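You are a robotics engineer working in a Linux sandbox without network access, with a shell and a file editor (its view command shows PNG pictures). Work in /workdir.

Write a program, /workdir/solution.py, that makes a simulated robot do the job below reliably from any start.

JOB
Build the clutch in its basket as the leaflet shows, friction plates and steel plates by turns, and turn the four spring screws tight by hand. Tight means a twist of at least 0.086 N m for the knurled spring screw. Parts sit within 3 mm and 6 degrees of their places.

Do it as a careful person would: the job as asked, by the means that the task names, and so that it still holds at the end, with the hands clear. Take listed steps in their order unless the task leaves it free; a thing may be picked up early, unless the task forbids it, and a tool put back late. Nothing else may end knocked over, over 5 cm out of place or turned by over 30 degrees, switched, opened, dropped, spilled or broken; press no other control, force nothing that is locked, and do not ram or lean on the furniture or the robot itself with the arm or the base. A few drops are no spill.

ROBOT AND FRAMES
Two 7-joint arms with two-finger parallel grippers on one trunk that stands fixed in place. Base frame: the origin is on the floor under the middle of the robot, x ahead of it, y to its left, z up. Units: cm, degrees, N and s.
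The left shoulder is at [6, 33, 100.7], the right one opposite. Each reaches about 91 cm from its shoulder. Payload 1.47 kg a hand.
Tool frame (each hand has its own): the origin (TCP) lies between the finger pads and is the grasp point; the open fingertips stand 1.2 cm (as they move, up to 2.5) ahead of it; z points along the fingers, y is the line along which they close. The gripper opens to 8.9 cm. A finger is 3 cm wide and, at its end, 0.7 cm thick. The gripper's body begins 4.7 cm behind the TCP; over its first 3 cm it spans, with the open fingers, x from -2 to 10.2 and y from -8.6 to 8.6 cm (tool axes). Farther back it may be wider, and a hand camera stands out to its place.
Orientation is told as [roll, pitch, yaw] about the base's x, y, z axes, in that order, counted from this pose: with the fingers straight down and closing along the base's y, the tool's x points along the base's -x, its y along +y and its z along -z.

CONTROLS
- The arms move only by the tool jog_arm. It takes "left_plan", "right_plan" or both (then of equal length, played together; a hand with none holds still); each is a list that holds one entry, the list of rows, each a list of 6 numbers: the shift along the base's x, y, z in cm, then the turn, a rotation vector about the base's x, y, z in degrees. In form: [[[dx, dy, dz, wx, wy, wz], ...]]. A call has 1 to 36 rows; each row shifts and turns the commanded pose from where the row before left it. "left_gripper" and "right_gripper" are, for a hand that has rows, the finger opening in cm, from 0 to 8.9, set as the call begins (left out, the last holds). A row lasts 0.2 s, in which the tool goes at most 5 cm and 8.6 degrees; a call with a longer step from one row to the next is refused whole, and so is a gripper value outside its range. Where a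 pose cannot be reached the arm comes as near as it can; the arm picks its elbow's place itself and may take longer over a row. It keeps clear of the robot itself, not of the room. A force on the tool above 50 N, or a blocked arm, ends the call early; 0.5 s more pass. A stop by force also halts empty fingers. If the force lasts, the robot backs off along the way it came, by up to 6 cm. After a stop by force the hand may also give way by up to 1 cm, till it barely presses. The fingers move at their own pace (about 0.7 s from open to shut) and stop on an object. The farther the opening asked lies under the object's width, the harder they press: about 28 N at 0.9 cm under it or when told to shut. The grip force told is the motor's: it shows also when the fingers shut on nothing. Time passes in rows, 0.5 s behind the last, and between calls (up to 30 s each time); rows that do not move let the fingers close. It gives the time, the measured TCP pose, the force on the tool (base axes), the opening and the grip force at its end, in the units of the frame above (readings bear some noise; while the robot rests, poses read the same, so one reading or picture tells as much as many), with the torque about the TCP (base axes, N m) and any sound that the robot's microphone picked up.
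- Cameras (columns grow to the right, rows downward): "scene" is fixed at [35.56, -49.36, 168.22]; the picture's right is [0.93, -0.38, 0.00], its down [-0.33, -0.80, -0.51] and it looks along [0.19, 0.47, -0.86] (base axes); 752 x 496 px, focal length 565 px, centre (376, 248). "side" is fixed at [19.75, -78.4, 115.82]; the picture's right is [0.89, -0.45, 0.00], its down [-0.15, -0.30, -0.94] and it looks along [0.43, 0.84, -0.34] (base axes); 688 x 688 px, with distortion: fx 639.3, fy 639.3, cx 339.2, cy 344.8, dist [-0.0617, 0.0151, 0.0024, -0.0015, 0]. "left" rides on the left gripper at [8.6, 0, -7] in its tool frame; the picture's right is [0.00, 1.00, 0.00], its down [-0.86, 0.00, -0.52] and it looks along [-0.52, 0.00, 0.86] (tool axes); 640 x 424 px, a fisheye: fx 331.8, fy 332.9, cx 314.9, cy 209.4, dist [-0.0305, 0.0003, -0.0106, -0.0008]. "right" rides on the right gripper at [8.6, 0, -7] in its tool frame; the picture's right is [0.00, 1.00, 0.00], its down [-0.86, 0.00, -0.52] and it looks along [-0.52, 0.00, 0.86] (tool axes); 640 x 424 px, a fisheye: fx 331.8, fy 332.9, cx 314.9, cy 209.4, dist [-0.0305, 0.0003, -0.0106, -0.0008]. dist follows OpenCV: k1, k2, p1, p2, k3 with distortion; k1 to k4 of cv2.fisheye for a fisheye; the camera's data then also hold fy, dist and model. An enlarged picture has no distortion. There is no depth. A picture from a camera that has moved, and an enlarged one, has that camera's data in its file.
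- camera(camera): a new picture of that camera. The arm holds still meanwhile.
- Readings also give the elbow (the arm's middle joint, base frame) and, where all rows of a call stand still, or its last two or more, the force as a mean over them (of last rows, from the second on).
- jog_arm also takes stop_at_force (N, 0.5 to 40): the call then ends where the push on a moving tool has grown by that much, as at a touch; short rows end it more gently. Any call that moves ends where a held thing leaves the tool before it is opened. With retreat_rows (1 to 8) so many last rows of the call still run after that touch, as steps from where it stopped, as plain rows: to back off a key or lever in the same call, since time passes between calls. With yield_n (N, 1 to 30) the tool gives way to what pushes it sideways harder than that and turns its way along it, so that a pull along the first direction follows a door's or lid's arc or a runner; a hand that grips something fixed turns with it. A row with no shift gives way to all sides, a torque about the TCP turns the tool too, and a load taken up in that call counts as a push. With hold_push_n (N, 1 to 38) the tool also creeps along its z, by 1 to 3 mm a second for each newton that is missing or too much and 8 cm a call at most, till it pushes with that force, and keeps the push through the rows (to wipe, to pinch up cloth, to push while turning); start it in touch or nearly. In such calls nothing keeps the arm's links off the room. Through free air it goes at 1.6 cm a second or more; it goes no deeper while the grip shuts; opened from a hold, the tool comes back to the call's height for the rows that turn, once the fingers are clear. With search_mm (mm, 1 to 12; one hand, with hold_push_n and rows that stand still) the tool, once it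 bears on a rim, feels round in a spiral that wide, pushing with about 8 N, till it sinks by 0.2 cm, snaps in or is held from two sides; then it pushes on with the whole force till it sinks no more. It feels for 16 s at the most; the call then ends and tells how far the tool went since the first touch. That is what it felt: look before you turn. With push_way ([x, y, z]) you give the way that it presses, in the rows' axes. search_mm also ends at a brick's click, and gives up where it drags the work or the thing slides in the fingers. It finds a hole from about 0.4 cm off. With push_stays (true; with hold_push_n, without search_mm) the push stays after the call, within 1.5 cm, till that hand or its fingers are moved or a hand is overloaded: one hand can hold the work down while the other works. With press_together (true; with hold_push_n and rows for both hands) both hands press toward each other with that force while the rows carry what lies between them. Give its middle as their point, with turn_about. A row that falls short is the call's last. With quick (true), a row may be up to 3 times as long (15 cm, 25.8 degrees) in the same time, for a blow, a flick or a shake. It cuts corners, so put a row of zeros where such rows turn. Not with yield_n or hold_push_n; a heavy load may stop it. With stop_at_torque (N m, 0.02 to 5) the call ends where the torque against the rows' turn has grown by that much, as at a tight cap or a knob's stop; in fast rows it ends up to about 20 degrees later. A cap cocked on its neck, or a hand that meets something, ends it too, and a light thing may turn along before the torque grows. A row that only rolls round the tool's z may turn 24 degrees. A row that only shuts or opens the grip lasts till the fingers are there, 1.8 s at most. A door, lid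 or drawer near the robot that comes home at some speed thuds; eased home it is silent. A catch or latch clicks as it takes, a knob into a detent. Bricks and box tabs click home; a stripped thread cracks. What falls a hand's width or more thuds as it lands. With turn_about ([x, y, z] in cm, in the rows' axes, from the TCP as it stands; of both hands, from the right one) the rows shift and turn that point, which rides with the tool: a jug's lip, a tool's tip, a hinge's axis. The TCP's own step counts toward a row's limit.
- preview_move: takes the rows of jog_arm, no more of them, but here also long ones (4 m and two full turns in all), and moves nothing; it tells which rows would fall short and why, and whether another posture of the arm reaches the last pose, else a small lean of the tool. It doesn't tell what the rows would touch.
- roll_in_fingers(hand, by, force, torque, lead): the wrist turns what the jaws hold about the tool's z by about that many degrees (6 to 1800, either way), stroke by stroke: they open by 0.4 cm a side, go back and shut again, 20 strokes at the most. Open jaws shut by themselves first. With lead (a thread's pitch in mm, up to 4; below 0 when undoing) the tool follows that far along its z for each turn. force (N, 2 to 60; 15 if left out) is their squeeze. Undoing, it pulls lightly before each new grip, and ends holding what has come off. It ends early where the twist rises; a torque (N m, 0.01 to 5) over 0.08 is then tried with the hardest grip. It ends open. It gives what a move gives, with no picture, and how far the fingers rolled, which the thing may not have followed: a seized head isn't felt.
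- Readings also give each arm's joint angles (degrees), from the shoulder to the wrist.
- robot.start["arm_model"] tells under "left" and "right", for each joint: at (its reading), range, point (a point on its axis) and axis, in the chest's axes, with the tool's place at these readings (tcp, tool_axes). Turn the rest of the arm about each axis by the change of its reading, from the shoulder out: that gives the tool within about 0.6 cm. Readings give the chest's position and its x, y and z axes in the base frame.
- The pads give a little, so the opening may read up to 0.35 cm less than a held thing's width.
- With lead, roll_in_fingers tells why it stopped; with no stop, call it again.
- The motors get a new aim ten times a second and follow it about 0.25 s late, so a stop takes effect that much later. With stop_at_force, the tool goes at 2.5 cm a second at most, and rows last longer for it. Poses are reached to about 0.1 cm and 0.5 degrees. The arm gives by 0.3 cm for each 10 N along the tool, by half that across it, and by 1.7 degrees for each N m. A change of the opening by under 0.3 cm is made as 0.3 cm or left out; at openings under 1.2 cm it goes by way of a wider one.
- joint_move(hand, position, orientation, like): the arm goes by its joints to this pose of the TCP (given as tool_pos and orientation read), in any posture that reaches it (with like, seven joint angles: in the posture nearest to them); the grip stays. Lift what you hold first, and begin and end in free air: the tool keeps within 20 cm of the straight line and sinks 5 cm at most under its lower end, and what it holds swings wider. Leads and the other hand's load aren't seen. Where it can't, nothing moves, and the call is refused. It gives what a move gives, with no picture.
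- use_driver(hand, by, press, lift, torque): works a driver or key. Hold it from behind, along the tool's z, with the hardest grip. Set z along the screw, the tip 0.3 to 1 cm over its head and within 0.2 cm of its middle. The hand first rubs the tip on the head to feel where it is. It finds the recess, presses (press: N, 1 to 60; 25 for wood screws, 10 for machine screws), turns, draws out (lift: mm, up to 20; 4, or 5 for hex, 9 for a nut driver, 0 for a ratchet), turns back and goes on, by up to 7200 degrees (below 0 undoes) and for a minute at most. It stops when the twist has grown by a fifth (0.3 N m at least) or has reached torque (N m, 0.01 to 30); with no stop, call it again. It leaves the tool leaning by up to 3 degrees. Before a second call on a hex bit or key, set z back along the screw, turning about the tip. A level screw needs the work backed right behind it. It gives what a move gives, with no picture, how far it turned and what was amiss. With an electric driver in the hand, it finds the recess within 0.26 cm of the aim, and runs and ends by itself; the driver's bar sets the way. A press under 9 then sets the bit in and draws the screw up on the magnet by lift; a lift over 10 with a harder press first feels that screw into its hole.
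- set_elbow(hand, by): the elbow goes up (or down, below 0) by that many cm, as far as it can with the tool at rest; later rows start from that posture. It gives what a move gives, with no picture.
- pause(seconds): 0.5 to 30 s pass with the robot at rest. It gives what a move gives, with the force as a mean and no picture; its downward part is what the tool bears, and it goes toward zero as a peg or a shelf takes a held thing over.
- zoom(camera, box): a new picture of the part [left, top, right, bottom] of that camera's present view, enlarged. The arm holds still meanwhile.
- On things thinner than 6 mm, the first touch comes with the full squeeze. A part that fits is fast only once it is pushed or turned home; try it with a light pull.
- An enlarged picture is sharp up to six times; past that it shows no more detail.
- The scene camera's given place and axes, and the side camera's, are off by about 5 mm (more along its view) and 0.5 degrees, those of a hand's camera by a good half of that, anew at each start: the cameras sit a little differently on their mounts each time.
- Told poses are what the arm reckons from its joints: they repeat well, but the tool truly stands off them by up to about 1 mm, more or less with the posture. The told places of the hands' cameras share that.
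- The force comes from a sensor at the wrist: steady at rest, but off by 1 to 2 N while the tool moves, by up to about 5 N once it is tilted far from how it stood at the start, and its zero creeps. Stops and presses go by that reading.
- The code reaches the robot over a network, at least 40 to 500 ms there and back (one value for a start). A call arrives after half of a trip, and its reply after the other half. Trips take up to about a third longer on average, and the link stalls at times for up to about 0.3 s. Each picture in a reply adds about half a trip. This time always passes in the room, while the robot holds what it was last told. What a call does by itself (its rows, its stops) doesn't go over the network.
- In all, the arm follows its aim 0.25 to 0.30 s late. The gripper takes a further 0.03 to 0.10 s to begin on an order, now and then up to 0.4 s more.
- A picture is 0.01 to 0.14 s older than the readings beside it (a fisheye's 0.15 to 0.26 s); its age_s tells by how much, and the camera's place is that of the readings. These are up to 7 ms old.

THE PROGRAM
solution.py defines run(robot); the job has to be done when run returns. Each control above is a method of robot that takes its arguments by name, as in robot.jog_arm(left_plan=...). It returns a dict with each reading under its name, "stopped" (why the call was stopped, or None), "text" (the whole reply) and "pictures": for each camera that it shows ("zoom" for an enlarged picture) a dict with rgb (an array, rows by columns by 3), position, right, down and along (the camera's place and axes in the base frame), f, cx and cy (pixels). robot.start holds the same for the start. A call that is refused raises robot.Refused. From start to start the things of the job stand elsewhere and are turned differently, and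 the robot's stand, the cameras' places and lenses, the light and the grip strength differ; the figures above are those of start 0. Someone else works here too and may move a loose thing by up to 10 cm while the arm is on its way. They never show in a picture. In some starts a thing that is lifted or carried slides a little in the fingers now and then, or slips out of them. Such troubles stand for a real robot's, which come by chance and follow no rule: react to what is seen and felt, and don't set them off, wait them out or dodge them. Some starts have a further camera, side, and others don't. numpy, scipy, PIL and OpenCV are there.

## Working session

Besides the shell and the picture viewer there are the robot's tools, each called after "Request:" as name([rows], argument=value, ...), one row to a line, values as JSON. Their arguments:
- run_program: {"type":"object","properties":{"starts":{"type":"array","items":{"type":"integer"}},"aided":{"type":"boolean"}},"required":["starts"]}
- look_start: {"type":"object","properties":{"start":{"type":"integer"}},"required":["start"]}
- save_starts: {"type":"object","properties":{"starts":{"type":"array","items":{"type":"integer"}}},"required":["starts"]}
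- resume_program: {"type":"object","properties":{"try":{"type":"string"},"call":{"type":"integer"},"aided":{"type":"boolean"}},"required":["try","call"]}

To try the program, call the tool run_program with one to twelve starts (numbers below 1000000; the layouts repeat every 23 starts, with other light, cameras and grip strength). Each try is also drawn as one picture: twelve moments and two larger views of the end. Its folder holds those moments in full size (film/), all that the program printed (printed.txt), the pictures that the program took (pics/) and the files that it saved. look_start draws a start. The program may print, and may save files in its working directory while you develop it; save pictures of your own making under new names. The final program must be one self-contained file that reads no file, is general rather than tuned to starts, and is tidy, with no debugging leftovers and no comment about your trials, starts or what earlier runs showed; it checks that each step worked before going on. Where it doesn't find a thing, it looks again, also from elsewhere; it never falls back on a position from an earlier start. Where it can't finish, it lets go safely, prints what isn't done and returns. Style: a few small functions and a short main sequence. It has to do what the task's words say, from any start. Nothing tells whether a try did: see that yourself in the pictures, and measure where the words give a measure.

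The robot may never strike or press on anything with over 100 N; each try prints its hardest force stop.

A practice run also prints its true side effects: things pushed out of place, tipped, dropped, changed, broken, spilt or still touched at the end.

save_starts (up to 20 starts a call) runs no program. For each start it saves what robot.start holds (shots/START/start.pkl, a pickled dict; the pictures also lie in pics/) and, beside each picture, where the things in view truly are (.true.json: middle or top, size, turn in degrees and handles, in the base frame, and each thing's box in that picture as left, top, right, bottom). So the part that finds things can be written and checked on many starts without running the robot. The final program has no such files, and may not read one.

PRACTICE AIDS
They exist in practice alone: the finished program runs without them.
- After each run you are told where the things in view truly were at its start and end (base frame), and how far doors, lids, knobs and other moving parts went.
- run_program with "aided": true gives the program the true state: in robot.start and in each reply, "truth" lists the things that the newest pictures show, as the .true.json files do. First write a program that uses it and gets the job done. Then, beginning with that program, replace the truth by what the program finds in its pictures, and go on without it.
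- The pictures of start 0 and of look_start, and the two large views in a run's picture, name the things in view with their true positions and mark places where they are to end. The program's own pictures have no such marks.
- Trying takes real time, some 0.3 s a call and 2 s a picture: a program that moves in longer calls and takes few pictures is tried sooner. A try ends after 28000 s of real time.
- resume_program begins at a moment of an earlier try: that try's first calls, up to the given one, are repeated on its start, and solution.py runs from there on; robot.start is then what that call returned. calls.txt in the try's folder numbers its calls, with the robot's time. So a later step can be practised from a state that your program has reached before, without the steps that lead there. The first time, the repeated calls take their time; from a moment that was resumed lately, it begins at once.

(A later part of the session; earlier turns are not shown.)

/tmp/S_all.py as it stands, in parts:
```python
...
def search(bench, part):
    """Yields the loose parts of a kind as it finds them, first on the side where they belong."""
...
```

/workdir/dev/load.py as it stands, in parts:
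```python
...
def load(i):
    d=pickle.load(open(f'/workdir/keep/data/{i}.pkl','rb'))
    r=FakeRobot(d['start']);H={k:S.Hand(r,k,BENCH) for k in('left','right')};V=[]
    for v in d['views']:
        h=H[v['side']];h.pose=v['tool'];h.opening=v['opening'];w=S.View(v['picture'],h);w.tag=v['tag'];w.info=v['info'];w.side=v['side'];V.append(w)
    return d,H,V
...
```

Request:
run_program(starts=[112,113,114,115,116,117,118,119,120,121,122,123])

```text
start 112: the program ran to its end; ended at 2132 s after 557 calls; force stops 0; side effects: none; picture: runs/043_start112/film.png
truly, at the start (base frame, cm): brown friction plate middle [29.0, 30.6, 75.5], turned -88.0 degrees; plain steel plate middle [28.3, -3.8, 75.5], turned -79.0 degrees; brown friction plate middle [28.4, 46.0, 75.5], turned -70.0 degrees; plain steel plate middle [28.3, -18.8, 75.5], turned -57.0 degrees; brown friction plate middle [45.0, 33.3, 75.5], turned -54.0 degrees; red pressure plate middle [44.4, 52.5, 76.4], turned 78.0 degrees; clutch spring middle [38.0, 0.0, 75.1], turned 154.0 degrees; clutch spring middle [47.2, -0.7, 75.1], turned 37.0 degrees; clutch spring middle [40.4, -7.3, 75.1], turned 141.0 degrees; clutch spring middle [39.4, -26.5, 75.1], turned -180.0 degrees; knurled spring screw middle [45.8, -8.7, 76.0], turned -82.0 degrees; knurled spring screw middle [59.6, -13.1, 75.0], turned 16.0 degrees; knurled spring screw middle [66.1, -12.0, 75.0], turned -53.0 degrees; knurled spring screw middle [54.7, -23.4, 75.0], turned -81.0 degrees; leaflet middle [63.9, 14.0, 87.3], turned -90.0 degrees; drilled screw block middle [46.7, -15.3, 75.1], turned -82.0 degrees
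truly, at the end (base frame, cm): brown friction plate middle [39.0, 14.0, 78.6], turned 0.0 degrees; plain steel plate middle [39.0, 14.0, 78.4], turned -1.0 degrees; brown friction plate middle [39.1, 14.0, 77.7], turned -90.0 degrees; plain steel plate middle [39.0, 14.0, 78.0], turned 30.0 degrees; brown friction plate middle [39.0, 13.9, 78.2], turned -45.0 degrees; red pressure plate middle [39.0, 14.0, 79.8], turned 0.0 degrees; clutch spring middle [37.1, 15.8, 80.7], turned 168.0 degrees; clutch spring middle [40.9, 15.9, 80.7], turned 48.0 degrees; clutch spring middle [37.1, 12.1, 80.7], turned 163.0 degrees; clutch spring middle [40.9, 12.0, 80.7], turned -141.0 degrees; knurled spring screw middle [40.9, 15.9, 81.6], turned -18.0 degrees; knurled spring screw middle [40.9, 12.1, 81.6], turned -63.0 degrees; knurled spring screw middle [37.1, 15.9, 81.6], turned -17.0 degrees; knurled spring screw middle [37.1, 12.1, 81.6], turned -36.0 degrees; wooden plate rest middle [45.0, 41.0, 74.7], turned -90.0 degrees; wooden plate rest middle [28.7, 38.3, 74.7], turned -88.0 degrees
The clutch is built and its four screws are tight.

start 113: the program ran to its end; ended at 1970 s after 544 calls; force stops 0; side effects: none; picture: runs/043_start113/film.png
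truly, at the start (base frame, cm): brown friction plate middle [46.8, 32.2, 75.5], turned -98.0 degrees; plain steel plate middle [48.4, -5.5, 75.5], turned -81.0 degrees; brown friction plate middle [48.8, 47.4, 75.5], turned -80.0 degrees; plain steel plate middle [47.8, -20.5, 75.5], turned -59.0 degrees; brown friction plate middle [65.0, 33.3, 75.5], turned -54.0 degrees; red pressure plate middle [65.8, 51.7, 76.4], turned 165.0 degrees; clutch spring middle [59.4, -8.4, 75.1], turned -87.0 degrees; clutch spring middle [58.3, -0.5, 75.1], turned 150.0 degrees; clutch spring middle [63.1, -16.8, 75.1], turned -14.0 degrees; clutch spring middle [64.2, -29.1, 75.1], turned 173.0 degrees; knurled spring screw middle [69.6, -0.9, 75.0], turned 25.0 degrees; knurled spring screw middle [69.5, -10.8, 76.0], turned -90.0 degrees; knurled spring screw middle [65.2, -23.5, 75.0], turned -77.0 degrees; knurled spring screw middle [77.3, -15.2, 75.0], turned -129.0 degrees; wooden plate rest middle [48.1, -13.0, 74.7], turned -92.0 degrees; drilled screw block middle [69.5, -13.0, 75.1], turned -90.0 degrees
truly, at the end (base frame, cm): brown friction plate middle [59.0, 14.0, 78.6], turned -90.0 degrees; plain steel plate middle [59.1, 14.0, 78.4], turned -60.0 degrees; brown friction plate middle [59.0, 13.9, 78.2], turned -90.0 degrees; plain steel plate middle [59.1, 13.9, 78.0], turned -150.0 degrees; brown friction plate middle [59.0, 14.0, 77.7], turned -45.0 degrees; red pressure plate middle [59.0, 14.0, 79.8], turned 90.0 degrees; clutch spring middle [60.9, 12.0, 80.7], turned -79.0 degrees; clutch spring middle [57.1, 15.8, 80.7], turned 162.0 degrees; clutch spring middle [57.1, 12.1, 80.7], turned 13.0 degrees; clutch spring middle [60.9, 16.0, 80.7],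 turned -150.0 degrees; knurled spring screw middle [60.9, 12.1, 81.6], turned -82.0 degrees; knurled spring screw middle [60.9, 15.9, 81.6], turned -31.0 degrees; knurled spring screw middle [57.1, 12.1, 81.6], turned -26.0 degrees; knurled spring screw middle [57.1, 15.9, 81.6], turned -172.0 degrees; wooden plate rest middle [47.8, 39.8, 74.7], turned -98.0 degrees; wooden plate rest middle [65.0, 41.0, 74.7], turned -90.0 degrees
The clutch is built and its four screws are tight.

start 114: the program ran to its end; ended at 2050 s after 599 calls; force stops 0; side effects: none; picture: runs/043_start114/film.png
truly, at the start (base frame, cm): brown friction plate middle [48.9, 31.9, 75.5], turned -87.0 degrees; plain steel plate middle [46.7, -7.2, 75.5], turned -76.0 degrees; brown friction plate middle [48.2, 47.3, 75.5], turned -69.0 degrees; plain steel plate middle [47.5, -22.2, 75.5], turned -54.0 degrees; brown friction plate middle [65.0, 33.3, 75.5], turned -54.0 degrees; red pressure plate middle [65.4, 57.4, 75.9], turned 14.0 degrees; clutch spring middle [60.9, -1.2, 75.1], turned -123.0 degrees; clutch spring middle [64.1, -11.6, 75.1], turned -19.0 degrees; clutch spring middle [61.1, -7.0, 75.1], turned -61.0 degrees; clutch spring middle [61.7, -20.0, 75.1], turned 56.0 degrees; knurled spring screw middle [70.2, -0.7, 75.0], turned -3.0 degrees; knurled spring screw middle [83.4, -12.0, 75.0], turned -10.0 degrees; knurled spring screw middle [76.0, -13.5, 75.0], turned -29.0 degrees; knurled spring screw middle [76.0, -22.6, 75.0], turned -26.0 degrees; wooden plate rest middle [47.1, -14.7, 74.7], turned -87.0 degrees; wooden plate rest middle [48.6, 39.6, 74.7], turned -87.0 degrees
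truly, at the end (base frame, cm): brown friction plate middle [58.9, 13.9, 78.6], turned -90.0 degrees; plain steel plate middle [59.0, 14.0, 78.4], turned -59.0 degrees; brown friction plate middle [58.9, 14.0, 78.2], turned -90.0 degrees; plain steel plate middle [59.1, 14.0, 78.0], turned 120.0 degrees; brown friction plate middle [59.0, 14.0, 77.7], turned -45.0 degrees; red pressure plate middle [59.0, 13.9, 79.8], turned -90.0 degrees; clutch spring middle [61.0, 16.0, 80.7], turned -108.0 degrees; clutch spring middle [57.1, 12.1, 80.7], turned 0.0 degrees; clutch spring middle [60.9, 12.1, 80.7], turned -45.0 degrees; clutch spring middle [57.1, 15.9, 80.7], turned 79.0 degrees; knurled spring screw middle [60.9, 15.9, 81.6], turned -24.0 degrees; knurled spring screw middle [57.1, 12.1, 81.6], turned -57.0 degrees; knurled spring screw middle [57.1, 15.9, 81.6], turned -172.0 degrees; knurled spring screw middle [60.9, 12.1, 81.6], turned -24.0 degrees; wooden plate rest middle [48.6, 39.6, 74.7], turned -87.0 degrees; wooden plate rest middle [65.0, 41.0, 74.7], turned -90.0 degrees
The clutch is built and its four screws are tight.

start 115: the program ran to its end; ended at 2296 s after 635 calls; force stops 0; side effects: none; picture: runs/043_start115/film.png
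truly, at the start (base frame, cm): brown friction plate middle [54.0, 25.2, 75.5], turned -90.0 degrees; plain steel plate middle [53.5, -17.6, 75.5], turned -80.0 degrees; brown friction plate middle [54.0, 40.6, 75.5], turned -72.0 degrees; plain steel plate middle [53.4, -32.6, 75.5], turned -58.0 degrees; brown friction plate middle [69.5, 25.2, 75.5], turned -54.0 degrees; red pressure plate middle [65.3, 47.3, 75.9], turned 125.0 degrees; clutch spring middle [50.9, -2.7, 75.1], turned -34.0 degrees; clutch spring middle [64.1, -22.2, 75.1], turned 165.0 degrees; clutch spring middle [66.3, -27.8, 75.1], turned 68.0 degrees; clutch spring middle [63.6, -33.6, 75.1], turned -62.0 degrees; knurled spring screw middle [64.0, -9.2, 75.0], turned 67.0 degrees; knurled spring screw middle [74.3, -19.3, 76.0], turned -89.0 degrees; knurled spring screw middle [82.6, -24.8, 75.0], turned 51.0 degrees; knurled spring screw middle [84.9, -20.3, 75.0], turned -17.0 degrees; wooden plate rest middle [53.4, -25.1, 74.7], turned -91.0 degrees; wooden plate rest middle [54.0, 32.9, 74.7], turned -90.0 degrees
truly, at the end (base frame, cm): brown friction plate middle [64.0, 4.0, 78.6], turned -90.0 degrees; plain steel plate middle [64.0, 4.0, 78.4], turned -60.0 degrees; brown friction plate middle [64.0, 4.0, 78.2], turned -90.0 degrees; plain steel plate middle [64.1, 3.9, 78.0], turned -61.0 degrees; brown friction plate middle [64.0, 4.0, 77.7], turned -45.0 degrees; red pressure plate middle [64.0, 4.0, 79.8], turned 90.0 degrees; clutch spring middle [62.1, 2.0, 80.7], turned -49.0 degrees; clutch spring middle [65.9, 2.1, 80.7], turned 177.0 degrees; clutch spring middle [62.1, 6.0, 80.7], turned 87.0 degrees; clutch spring middle [65.9, 6.0, 80.7], turned 21.0 degrees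; knurled spring screw middle [62.1, 5.9, 81.6], turned -159.0 degrees; knurled spring screw middle [65.9, 5.9, 81.6], turned -29.0 degrees; knurled spring screw middle [65.9, 2.1, 81.6], turned -124.0 degrees; knurled spring screw middle [62.1, 2.1, 81.6], turned -66.0 degrees; wooden plate rest middle [54.0, 32.9, 74.7], turned -90.0 degrees; wooden plate rest middle [53.4, -25.1, 74.7], turned -91.0 degrees
the spring has been moved; looking again
the arm did not get there (stopped in row 5 (right hand): the held thing left the tool; the commanded pose is now the measured one); looking again
The clutch is built and its four screws are tight.

start 116: the program ran to its end; ended at 2230 s after 644 calls; force stops 0; side effects: none; picture: runs/043_start116/film.png
truly, at the start (base frame, cm): brown friction plate middle [50.4, 30.9, 75.5], turned -90.0 degrees; plain steel plate middle [49.5, -3.9, 75.5], turned -82.0 degrees; brown friction plate middle [50.4, 46.3, 75.5], turned -72.0 degrees; plain steel plate middle [48.7, -18.8, 75.5], turned -60.0 degrees; brown friction plate middle [65.0, 33.3, 75.5], turned -54.0 degrees; red pressure plate middle [61.7, 55.3, 76.0], turned 164.0 degrees; clutch spring middle [68.3, -1.2, 75.1], turned 73.0 degrees; clutch spring middle [60.3, -5.7, 75.1], turned -174.0 degrees; clutch spring middle [61.3, -14.9, 75.1], turned -117.0 degrees; clutch spring middle [61.9, -20.3, 75.1], turned -113.0 degrees; knurled spring screw middle [59.4, 1.0, 75.0], turned -38.0 degrees; knurled spring screw middle [79.5, -13.0, 75.0], turned 84.0 degrees; knurled spring screw middle [66.7, -5.9, 75.0], turned -53.0 degrees; knurled spring screw middle [74.9, -18.8, 75.0], turned -7.0 degrees; wooden plate rest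 middle [49.1, -11.3, 74.7], turned -93.0 degrees; drilled screw block middle [69.5, -13.0, 75.1], turned -90.0 degrees
truly, at the end (base frame, cm): brown friction plate middle [59.0, 14.0, 78.6], turned -90.0 degrees; plain steel plate middle [59.0, 14.0, 78.4], turned -61.0 degrees; brown friction plate middle [59.0, 14.0, 77.7], turned -90.0 degrees; plain steel plate middle [58.9, 14.0, 78.0], turned -60.0 degrees; brown friction plate middle [59.0, 13.9, 78.2], turned -45.0 degrees; red pressure plate middle [59.0, 14.0, 79.8], turned 90.0 degrees; clutch spring middle [60.9, 15.8, 80.7], turned 74.0 degrees; clutch spring middle [57.2, 15.9, 80.7], turned -153.0 degrees; clutch spring middle [57.1, 12.1, 80.7], turned -90.0 degrees; clutch spring middle [60.8, 12.1, 80.7], turned -84.0 degrees; knurled spring screw middle [57.1, 15.9, 81.6], turned -134.0 degrees; knurled spring screw middle [60.9, 15.9, 81.6], turned 8.0 degrees; knurled spring screw middle [57.1, 12.1, 81.6], turned -112.0 degrees; knurled spring screw middle [60.9, 12.1, 81.6], turned -23.0 degrees; wooden plate rest middle [50.4, 38.6, 74.7], turned -90.0 degrees; wooden plate rest middle [65.0, 41.0, 74.7], turned -90.0 degrees
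The clutch is built and its four screws are tight.

start 117: the program ran to its end; ended at 1769 s after 527 calls; force stops 0; side effects: none; picture: runs/043_start117/film.png
truly, at the start (base frame, cm): brown friction plate middle [52.3, 20.6, 75.5], turned -95.0 degrees; plain steel plate middle [55.8, -23.5, 75.5], turned -83.0 degrees; brown friction plate middle [53.6, 35.9, 75.5], turned -77.0 degrees; plain steel plate middle [54.7, -38.5, 75.5], turned -61.0 degrees; brown friction plate middle [67.7, 19.3, 75.5], turned -59.0 degrees; red pressure plate middle [66.3, 31.8, 76.4], turned 116.0 degrees; clutch spring middle [63.6, -13.2, 75.1], turned 17.0 degrees; clutch spring middle [66.0, -19.5, 75.1], turned -178.0 degrees; clutch spring middle [68.5, -32.8, 75.1], turned -127.0 degrees; clutch spring middle [80.8, -30.7, 75.1], turned -72.0 degrees; knurled spring screw middle [74.5, -21.4, 76.0], turned -90.0 degrees; knurled spring screw middle [85.3, -31.4, 75.0], turned 45.0 degrees; knurled spring screw middle [67.7, -28.2, 75.0], turned 106.0 degrees; knurled spring screw middle [66.0, -37.1, 75.0], turned 95.0 degrees; wooden plate rest middle [55.2, -31.0, 74.7], turned -94.0 degrees; drilled screw block middle [74.5, -28.0, 75.1], turned -90.0 degrees
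truly, at the end (base frame, cm): brown friction plate middle [64.0, -1.0, 78.6], turned -89.0 degrees; plain steel plate middle [64.1, -1.0, 78.0], turned -59.0 degrees; brown friction plate middle [64.1, -1.1, 77.7], turned -90.0 degrees; plain steel plate middle [64.0, -1.1, 78.4], turned -60.0 degrees; brown friction plate middle [63.9, -1.0, 78.2], turned -45.0 degrees; red pressure plate middle [64.0, -1.0, 79.8], turned 90.0 degrees; clutch spring middle [62.0, 0.9, 80.7], turned 25.0 degrees; clutch spring middle [62.1, -2.9, 80.7], turned -161.0 degrees; clutch spring middle [65.9, -2.9, 80.7], turned -93.0 degrees; clutch spring middle [65.8, 0.9, 80.7], turned -49.0 degrees; knurled spring screw middle [65.9, 0.9, 81.6], turned -37.0 degrees; knurled spring screw middle [62.1, 0.9, 81.6], turned -169.0 degrees; knurled spring screw middle [65.9, -2.9, 81.6], turned -88.0 degrees; knurled spring screw middle [62.1, -2.9, 81.6], turned -88.0 degrees; wooden plate rest middle [55.2, -31.0, 74.7], turned -94.0 degrees; wooden plate rest middle [52.9, 28.3, 74.7], turned -95.0 degrees
The clutch is built and its four screws are tight.

start 118: the program ran to its end; ended at 1931 s after 588 calls; force stops 0; side effects: none; picture: runs/043_start118/film.png
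truly, at the start (base frame, cm): brown friction plate middle [53.1, 24.2, 75.5], turned -92.0 degrees; plain steel plate middle [55.1, -19.7, 75.5], turned -85.0 degrees; brown friction plate middle [53.7, 39.6, 75.5], turned -74.0 degrees; plain steel plate middle [53.5, -34.6, 75.5], turned -63.0 degrees; brown friction plate middle [68.6, 23.6, 75.5], turned -56.0 degrees; red pressure plate middle [63.5, 47.7, 75.8], turned -85.0 degrees; clutch spring middle [51.6, -7.3, 75.1], turned -45.0 degrees; clutch spring middle [66.2, -19.4, 75.1], turned -89.0 degrees; clutch spring middle [68.6, -24.8, 75.1], turned 111.0 degrees; clutch spring middle [65.6, -43.3, 75.1], turned 128.0 degrees; knurled spring screw middle [74.5, -16.4, 76.0], turned -90.0 degrees; knurled spring screw middle [74.5, -20.8, 76.0], turned -90.0 degrees; knurled spring screw middle [84.8, -25.8, 75.0], turned 11.0 degrees; knurled spring screw middle [66.9, -32.4, 75.0], turned 95.0 degrees; wooden plate rest middle [54.3, -27.1, 74.7], turned -96.0 degrees; drilled screw block middle [74.5, -23.0, 75.1], turned -90.0 degrees
truly, at the end (base frame, cm): brown friction plate middle [64.0, 4.0, 78.6], turned -91.0 degrees; plain steel plate middle [64.0, 4.0, 78.0], turned -60.0 degrees; brown friction plate middle [64.1, 4.1, 78.2], turned -90.0 degrees; plain steel plate middle [64.0, 4.0, 78.4], turned -60.0 degrees; brown friction plate middle [64.0, 3.9, 77.7], turned -45.0 degrees; red pressure plate middle [64.0, 4.0, 79.8], turned -180.0 degrees; clutch spring middle [62.0, 2.1, 80.7], turned -47.0 degrees; clutch spring middle [65.9, 2.0, 80.7], turned -71.0 degrees; clutch spring middle [62.2, 5.9, 80.7], turned 130.0 degrees; clutch spring middle [65.8, 5.9, 80.7], turned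 166.0 degrees; knurled spring screw middle [65.9, 5.9, 81.6], turned -29.0 degrees; knurled spring screw middle [62.1, 5.9, 81.6], turned -23.0 degrees; knurled spring screw middle [65.9, 2.1, 81.6], turned 172.0 degrees; knurled spring screw middle [62.1, 2.1, 81.6], turned -37.0 degrees; wooden plate rest middle [53.4, 31.9, 74.7], turned -92.0 degrees; wooden plate rest middle [54.3, -27.1, 74.7], turned -96.0 degrees
The clutch is built and its four screws are tight.

start 119: the program ran to its end; ended at 1868 s after 553 calls; force stops 0; side effects: none; picture: runs/043_start119/film.png
truly, at the start (base frame, cm): brown friction plate middle [52.5, 27.6, 75.5], turned -92.0 degrees; plain steel plate middle [54.3, -12.7, 75.5], turned -71.0 degrees; brown friction plate middle [53.1, 43.0, 75.5], turned -74.0 degrees; plain steel plate middle [56.3, -27.5, 75.5], turned -49.0 degrees; brown friction plate middle [70.0, 28.3, 75.5], turned -54.0 degrees; red pressure plate middle [67.3, 48.9, 76.2], turned -126.0 degrees; clutch spring middle [68.3, -1.2, 75.1], turned -63.0 degrees; clutch spring middle [68.6, -5.5, 75.1], turned 22.0 degrees; clutch spring middle [68.9, -17.0, 75.1], turned -72.0 degrees; clutch spring middle [66.9, -12.8, 75.1], turned -83.0 degrees; knurled spring screw middle [73.1, -5.6, 75.0], turned -39.0 degrees; knurled spring screw middle [78.0, -16.9, 75.0], turned -91.0 degrees; knurled spring screw middle [74.5, -20.2, 76.0], turned -90.0 degrees; knurled spring screw middle [68.3, -29.2, 75.0], turned -63.0 degrees; wooden plate rest middle [52.8, 35.3, 74.7], turned -92.0 degrees; wooden plate rest middle [55.3, -20.1, 74.7], turned -82.0 degrees
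truly, at the end (base frame, cm): brown friction plate middle [64.0, 9.0, 78.6], turned -91.0 degrees; plain steel plate middle [64.1, 9.0, 78.0], turned -60.0 degrees; brown friction plate middle [64.1, 9.0, 78.2], turned -90.0 degrees; plain steel plate middle [64.0, 8.9, 78.4], turned -150.0 degrees; brown friction plate middle [63.9, 9.0, 77.7], turned -45.0 degrees; red pressure plate middle [64.0, 9.0, 79.8], turned -180.0 degrees; clutch spring middle [62.0, 7.1, 80.7], turned -50.0 degrees; clutch spring middle [65.9, 10.9, 80.7], turned 31.0 degrees; clutch spring middle [62.2, 10.9, 80.7], turned -47.0 degrees; clutch spring middle [65.8, 7.1, 80.7], turned -72.0 degrees; knurled spring screw middle [65.9, 7.1, 81.6], turned -32.0 degrees; knurled spring screw middle [62.1, 10.9, 81.6], turned -82.0 degrees; knurled spring screw middle [65.9, 10.9, 81.6], turned -19.0 degrees; knurled spring screw middle [62.1, 7.1, 81.6], turned -157.0 degrees; wooden plate rest middle [52.8, 35.3, 74.7], turned -92.0 degrees; wooden plate rest middle [70.0, 36.0, 74.7], turned -90.0 degrees
The clutch is built and its four screws are tight.

start 120: the program ran to its end; ended at 1916 s after 566 calls; force stops 0; side effects: none; picture: runs/043_start120/film.png
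truly, at the start (base frame, cm): brown friction plate middle [49.5, 33.3, 75.5], turned -85.0 degrees; plain steel plate middle [49.8, -14.9, 75.5], turned -84.0 degrees; brown friction plate middle [48.2, 48.6, 75.5], turned -67.0 degrees; plain steel plate middle [48.6, -29.8, 75.5], turned -62.0 degrees; brown friction plate middle [65.0, 28.3, 75.5], turned -54.0 degrees; red pressure plate middle [66.6, 42.2, 76.4], turned -152.0 degrees; clutch spring middle [64.6, -7.4, 75.1], turned -150.0 degrees; clutch spring middle [58.7, -13.7, 75.1], turned -165.0 degrees; clutch spring middle [63.2, -19.3, 75.1], turned -37.0 degrees; clutch spring middle [58.6, -25.7, 75.1], turned 99.0 degrees; knurled spring screw middle [69.5, -11.4, 76.0], turned -90.0 degrees; knurled spring screw middle [79.2, -17.3, 75.0], turned 91.0 degrees; knurled spring screw middle [76.1, -23.1, 75.0], turned -11.0 degrees; knurled spring screw middle [69.5, -24.6, 76.0], turned -90.0 degrees; wooden plate rest middle [49.2, -22.3, 74.7], turned -95.0 degrees; drilled screw block middle [69.5, -18.0, 75.1], turned -90.0 degrees
truly, at the end (base frame, cm): brown friction plate middle [59.0, 9.0, 78.2], turned -90.0 degrees; plain steel plate middle [59.0, 9.0, 78.0], turned -61.0 degrees; brown friction plate middle [59.0, 9.0, 78.6], turned -90.0 degrees; plain steel plate middle [59.0, 9.0, 78.4], turned -60.0 degrees; brown friction plate middle [59.1, 9.0, 77.7], turned -45.0 degrees; red pressure plate middle [59.0, 9.0, 79.8], turned 180.0 degrees; clutch spring middle [60.9, 10.8, 80.7], turned -129.0 degrees; clutch spring middle [60.9, 7.0, 80.7], turned -142.0 degrees; clutch spring middle [57.1, 7.0, 80.7], turned -10.0 degrees; clutch spring middle [57.1, 10.8, 80.7],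 turned 126.0 degrees; knurled spring screw middle [60.9, 10.9, 81.6], turned -56.0 degrees; knurled spring screw middle [60.9, 7.1, 81.6], turned -96.0 degrees; knurled spring screw middle [57.1, 7.1, 81.6], turned -115.0 degrees; knurled spring screw middle [57.1, 10.9, 81.6], turned -59.0 degrees; wooden plate rest middle [48.9, 40.9, 74.7], turned -85.0 degrees; wooden plate rest middle [65.0, 36.0, 74.7], turned -90.0 degrees
the screw has been moved; looking again
The clutch is built and its four screws are tight.

start 121: the program ran to its end; ended at 1886 s after 522 calls; force stops 0; side effects: none; picture: runs/043_start121/film.png
truly, at the start (base frame, cm): brown friction plate middle [55.6, 17.7, 75.5], turned -86.0 degrees; plain steel plate middle [56.6, -24.2, 75.5], turned -86.0 degrees; brown friction plate middle [54.5, 33.0, 75.5], turned -68.0 degrees; plain steel plate middle [54.7, -39.1, 75.5], turned -64.0 degrees; brown friction plate middle [70.0, 18.2, 75.5], turned -54.0 degrees; red pressure plate middle [64.6, 27.8, 76.2], turned -159.0 degrees; clutch spring middle [61.8, -13.8, 75.1], turned -106.0 degrees; clutch spring middle [75.4, -14.8, 75.1], turned 56.0 degrees; clutch spring middle [70.1, -22.9, 75.1], turned 12.0 degrees; clutch spring middle [66.1, -39.8, 75.1], turned -37.0 degrees; knurled spring screw middle [74.5, -21.4, 76.0], turned -90.0 degrees; knurled spring screw middle [70.8, -16.1, 75.0], turned 114.0 degrees; knurled spring screw middle [74.5, -30.2, 76.0], turned -90.0 degrees; knurled spring screw middle [87.2, -35.8, 75.0], turned -101.0 degrees; wooden plate rest middle [55.6, -31.7, 74.7], turned -97.0 degrees; wooden plate rest middle [55.0, 25.4, 74.7], turned -86.0 degrees
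truly, at the end (base frame, cm): brown friction plate middle [64.0, -1.0, 78.6], turned -90.0 degrees; plain steel plate middle [64.0, -1.1, 78.0], turned -60.0 degrees; brown friction plate middle [64.0, -0.9, 77.7], turned -90.0 degrees; plain steel plate middle [64.0, -1.1, 78.4], turned -60.0 degrees; brown friction plate middle [64.0, -1.1, 78.2], turned -45.0 degrees; red pressure plate middle [64.0, -1.0, 79.8], turned 179.0 degrees; clutch spring middle [65.9, -3.0, 80.7], turned -94.0 degrees; clutch spring middle [65.9, 1.0, 80.7], turned 68.0 degrees; clutch spring middle [62.2, -2.9, 80.7], turned 41.0 degrees; clutch spring middle [62.1, 0.9, 80.7], turned 2.0 degrees; knurled spring screw middle [62.1, 0.9, 81.6], turned -80.0 degrees; knurled spring screw middle [62.1, -2.9, 81.6], turned -115.0 degrees; knurled spring screw middle [65.9, 0.9, 81.6], turned -38.0 degrees; knurled spring screw middle [65.9, -2.9, 81.6], turned -106.0 degrees; wooden plate rest middle [55.6, -31.7, 74.7], turned -97.0 degrees; wooden plate rest middle [55.0, 25.4, 74.7], turned -86.0 degrees
The clutch is built and its four screws are tight.

start 122: the program ran to its end; ended at 1844 s after 537 calls; force stops 0; side effects: none; picture: runs/043_start122/film.png
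truly, at the start (base frame, cm): brown friction plate middle [34.1, 28.8, 75.5], turned -92.0 degrees; plain steel plate middle [34.5, -13.2, 75.5], turned -83.0 degrees; brown friction plate middle [34.6, 44.2, 75.5], turned -74.0 degrees; plain steel plate middle [33.4, -28.2, 75.5], turned -61.0 degrees; brown friction plate middle [49.6, 28.2, 75.5], turned -56.0 degrees; red pressure plate middle [46.0, 44.3, 76.3], turned 22.0 degrees; clutch spring middle [42.0, -3.3, 75.1], turned -165.0 degrees; clutch spring middle [54.6, -3.0, 75.1], turned 172.0 degrees; clutch spring middle [44.2, -20.7, 75.1], turned 159.0 degrees; clutch spring middle [43.7, -14.2, 75.1], turned 4.0 degrees; knurled spring screw middle [50.3, -10.0, 76.0], turned -92.0 degrees; knurled spring screw middle [57.6, -18.3, 75.0], turned -114.0 degrees; knurled spring screw middle [71.3, -20.9, 75.0], turned -36.0 degrees; knurled spring screw middle [56.1, -29.0, 75.0], turned -52.0 degrees; drilled screw block middle [50.0, -16.6, 75.1], turned -92.0 degrees; wooden plate rest middle [33.9, -20.7, 74.7], turned -94.0 degrees
truly, at the end (base frame, cm): brown friction plate middle [44.0, 9.0, 78.6], turned -89.0 degrees; plain steel plate middle [44.0, 9.0, 78.0], turned -1.0 degrees; brown friction plate middle [44.0, 8.9, 77.7], turned -89.0 degrees; plain steel plate middle [44.0, 8.9, 78.4], turned 30.0 degrees; brown friction plate middle [44.0, 9.0, 78.2], turned -45.0 degrees; red pressure plate middle [44.0, 9.0, 79.8], turned -90.0 degrees; clutch spring middle [46.0, 10.9, 80.7], turned -162.0 degrees; clutch spring middle [42.1, 10.8, 80.7], turned 172.0 degrees; clutch spring middle [42.1, 7.1, 80.7], turned 171.0 degrees; clutch spring middle [46.0, 7.1, 80.7], turned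 28.0 degrees; knurled spring screw middle [45.9, 10.9, 81.6], turned -49.0 degrees; knurled spring screw middle [45.9, 7.1, 81.6], turned -121.0 degrees; knurled spring screw middle [42.1, 10.9, 81.6], turned -50.0 degrees; knurled spring screw middle [42.1, 7.1, 81.6], turned -103.0 degrees; wooden plate rest middle [34.4, 36.5, 74.7], turned -92.0 degrees; wooden plate rest middle [49.9, 35.9, 74.7], turned -92.0 degrees
The clutch is built and its four screws are tight.

start 123: the program ran to its end; ended at 1811 s after 541 calls; force stops 0; side effects: none; picture: runs/043_start123/film.png
truly, at the start (base frame, cm): brown friction plate middle [53.8, 22.4, 75.5], turned -89.0 degrees; plain steel plate middle [53.7, -21.6, 75.5], turned -71.0 degrees; brown friction plate middle [53.6, 37.8, 75.5], turned -71.0 degrees; plain steel plate middle [55.7, -36.4, 75.5], turned -49.0 degrees; brown friction plate middle [70.0, 18.3, 75.5], turned -54.0 degrees; red pressure plate middle [68.9, 42.4, 75.9], turned -114.0 degrees; clutch spring middle [64.1, -21.3, 75.1], turned 16.0 degrees; clutch spring middle [70.1, -22.9, 75.1], turned 133.0 degrees; clutch spring middle [66.9, -31.7, 75.1], turned -108.0 degrees; clutch spring middle [79.2, -42.0, 75.1], turned 153.0 degrees; knurled spring screw middle [65.9, -13.6, 75.0], turned 137.0 degrees; knurled spring screw middle [82.8, -26.2, 75.0], turned -107.0 degrees; knurled spring screw middle [76.3, -28.0, 76.0], turned -91.0 degrees; knurled spring screw middle [73.0, -39.2, 75.0], turned -69.0 degrees; wooden plate rest middle [54.7, -29.0, 74.7], turned -82.0 degrees; wooden plate rest middle [53.7, 30.1, 74.7], turned -89.0 degrees
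truly, at the end (base frame, cm): brown friction plate middle [64.0, -1.0, 78.2], turned -90.0 degrees; plain steel plate middle [63.9, -1.0, 78.4], turned -61.0 degrees; brown friction plate middle [64.0, -1.0, 78.6], turned -90.0 degrees; plain steel plate middle [64.0, -1.0, 78.0], turned -60.0 degrees; brown friction plate middle [64.0, -1.1, 77.7], turned -45.0 degrees; red pressure plate middle [64.0, -1.0, 79.8], turned 180.0 degrees; clutch spring middle [62.1, -2.9, 80.7], turned 37.0 degrees; clutch spring middle [65.9, -2.8, 80.7], turned 153.0 degrees; clutch spring middle [62.1, 0.9, 80.7], turned -18.0 degrees; clutch spring middle [65.9, 0.8, 80.7], turned -166.0 degrees; knurled spring screw middle [65.9, -2.9, 81.6], turned -52.0 degrees; knurled spring screw middle [62.1, 0.9, 81.6], turned 178.0 degrees; knurled spring screw middle [65.9, 0.9, 81.6], turned -26.0 degrees; knurled spring screw middle [62.1, -2.9, 81.6], turned -106.0 degrees; wooden plate rest middle [53.7, 30.1, 74.7], turned -89.0 degrees; wooden plate rest middle [54.7, -29.0, 74.7], turned -82.0 degrees
the spring has been moved; looking again
The clutch is built and its four screws are tight.
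```

```bash
cd /workdir; dev/py - <<'E'
import glob,re,numpy as np,collections,pickle
firsts,seconds,odd=[],[],collections.Counter()
for d in sorted(glob.glob('runs/03[478]_*')+glob.glob('runs/040_*')):
    try: L=[l for l in open(d+'/log.txt') if 'roll_in_fingers' in l]
    except: continue
    seq=[(int(re.match(r'\[(\d+)',l)[1]),float(re.search(r'rolled: ([-\d.]+)',l)[1]),int(re.search(r'strokes: (\d+)',l)[1]),(re.search(r"stopped: ([^']*)",l) or [0,''])[1]) for l in L]
    groups=[]
    for s in seq:
        if groups and s[0]==groups[-1][-1][0]+1: groups[-1].append(s)
        else: groups.append([s])
    for g in groups:
        odd[tuple(x[3][-22:] for x in g)]+=1
        firsts.append(sum(x[1] for x in g[:-1])); seconds.append(g[-1][1:3])
print(odd); print(len(firsts),'first total',np.percentile(firsts,[0,5,50,95,100])); s=np.array(seconds)
print('confirm rolled',np.percentile(s[:,0],[0,10,25,50,75,90,100]),collections.Counter(s[:,1]))
D=pickle.load(open('runs/040_start79/recs.pkl','rb')); v=D['views'][max(D['views'])]
print([t for t in v['truth'] if 'screw' in t['name']][:1])
E
```

```text
Counter({('', 'o the torque asked for', 'o the torque asked for'): 120, ('', '', 'o the torque asked for', 'o the torque asked for'): 55})
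175 first total [2043. 2079. 2098. 2171. 2225.]
confirm rolled [  0.   1.   1.   1.   1.   2. 150.] Counter({np.float64(2.0): 174, np.float64(4.0): 1})
[{'name': 'knurled spring screw', 'centre': [62.1, 5.9, 81.6], 'size': [2.0, 2.0, 2.7], 'yaw': -22.0, 'tilt': 0, 'foot_top_z': [80.3, 83.0]}]
```

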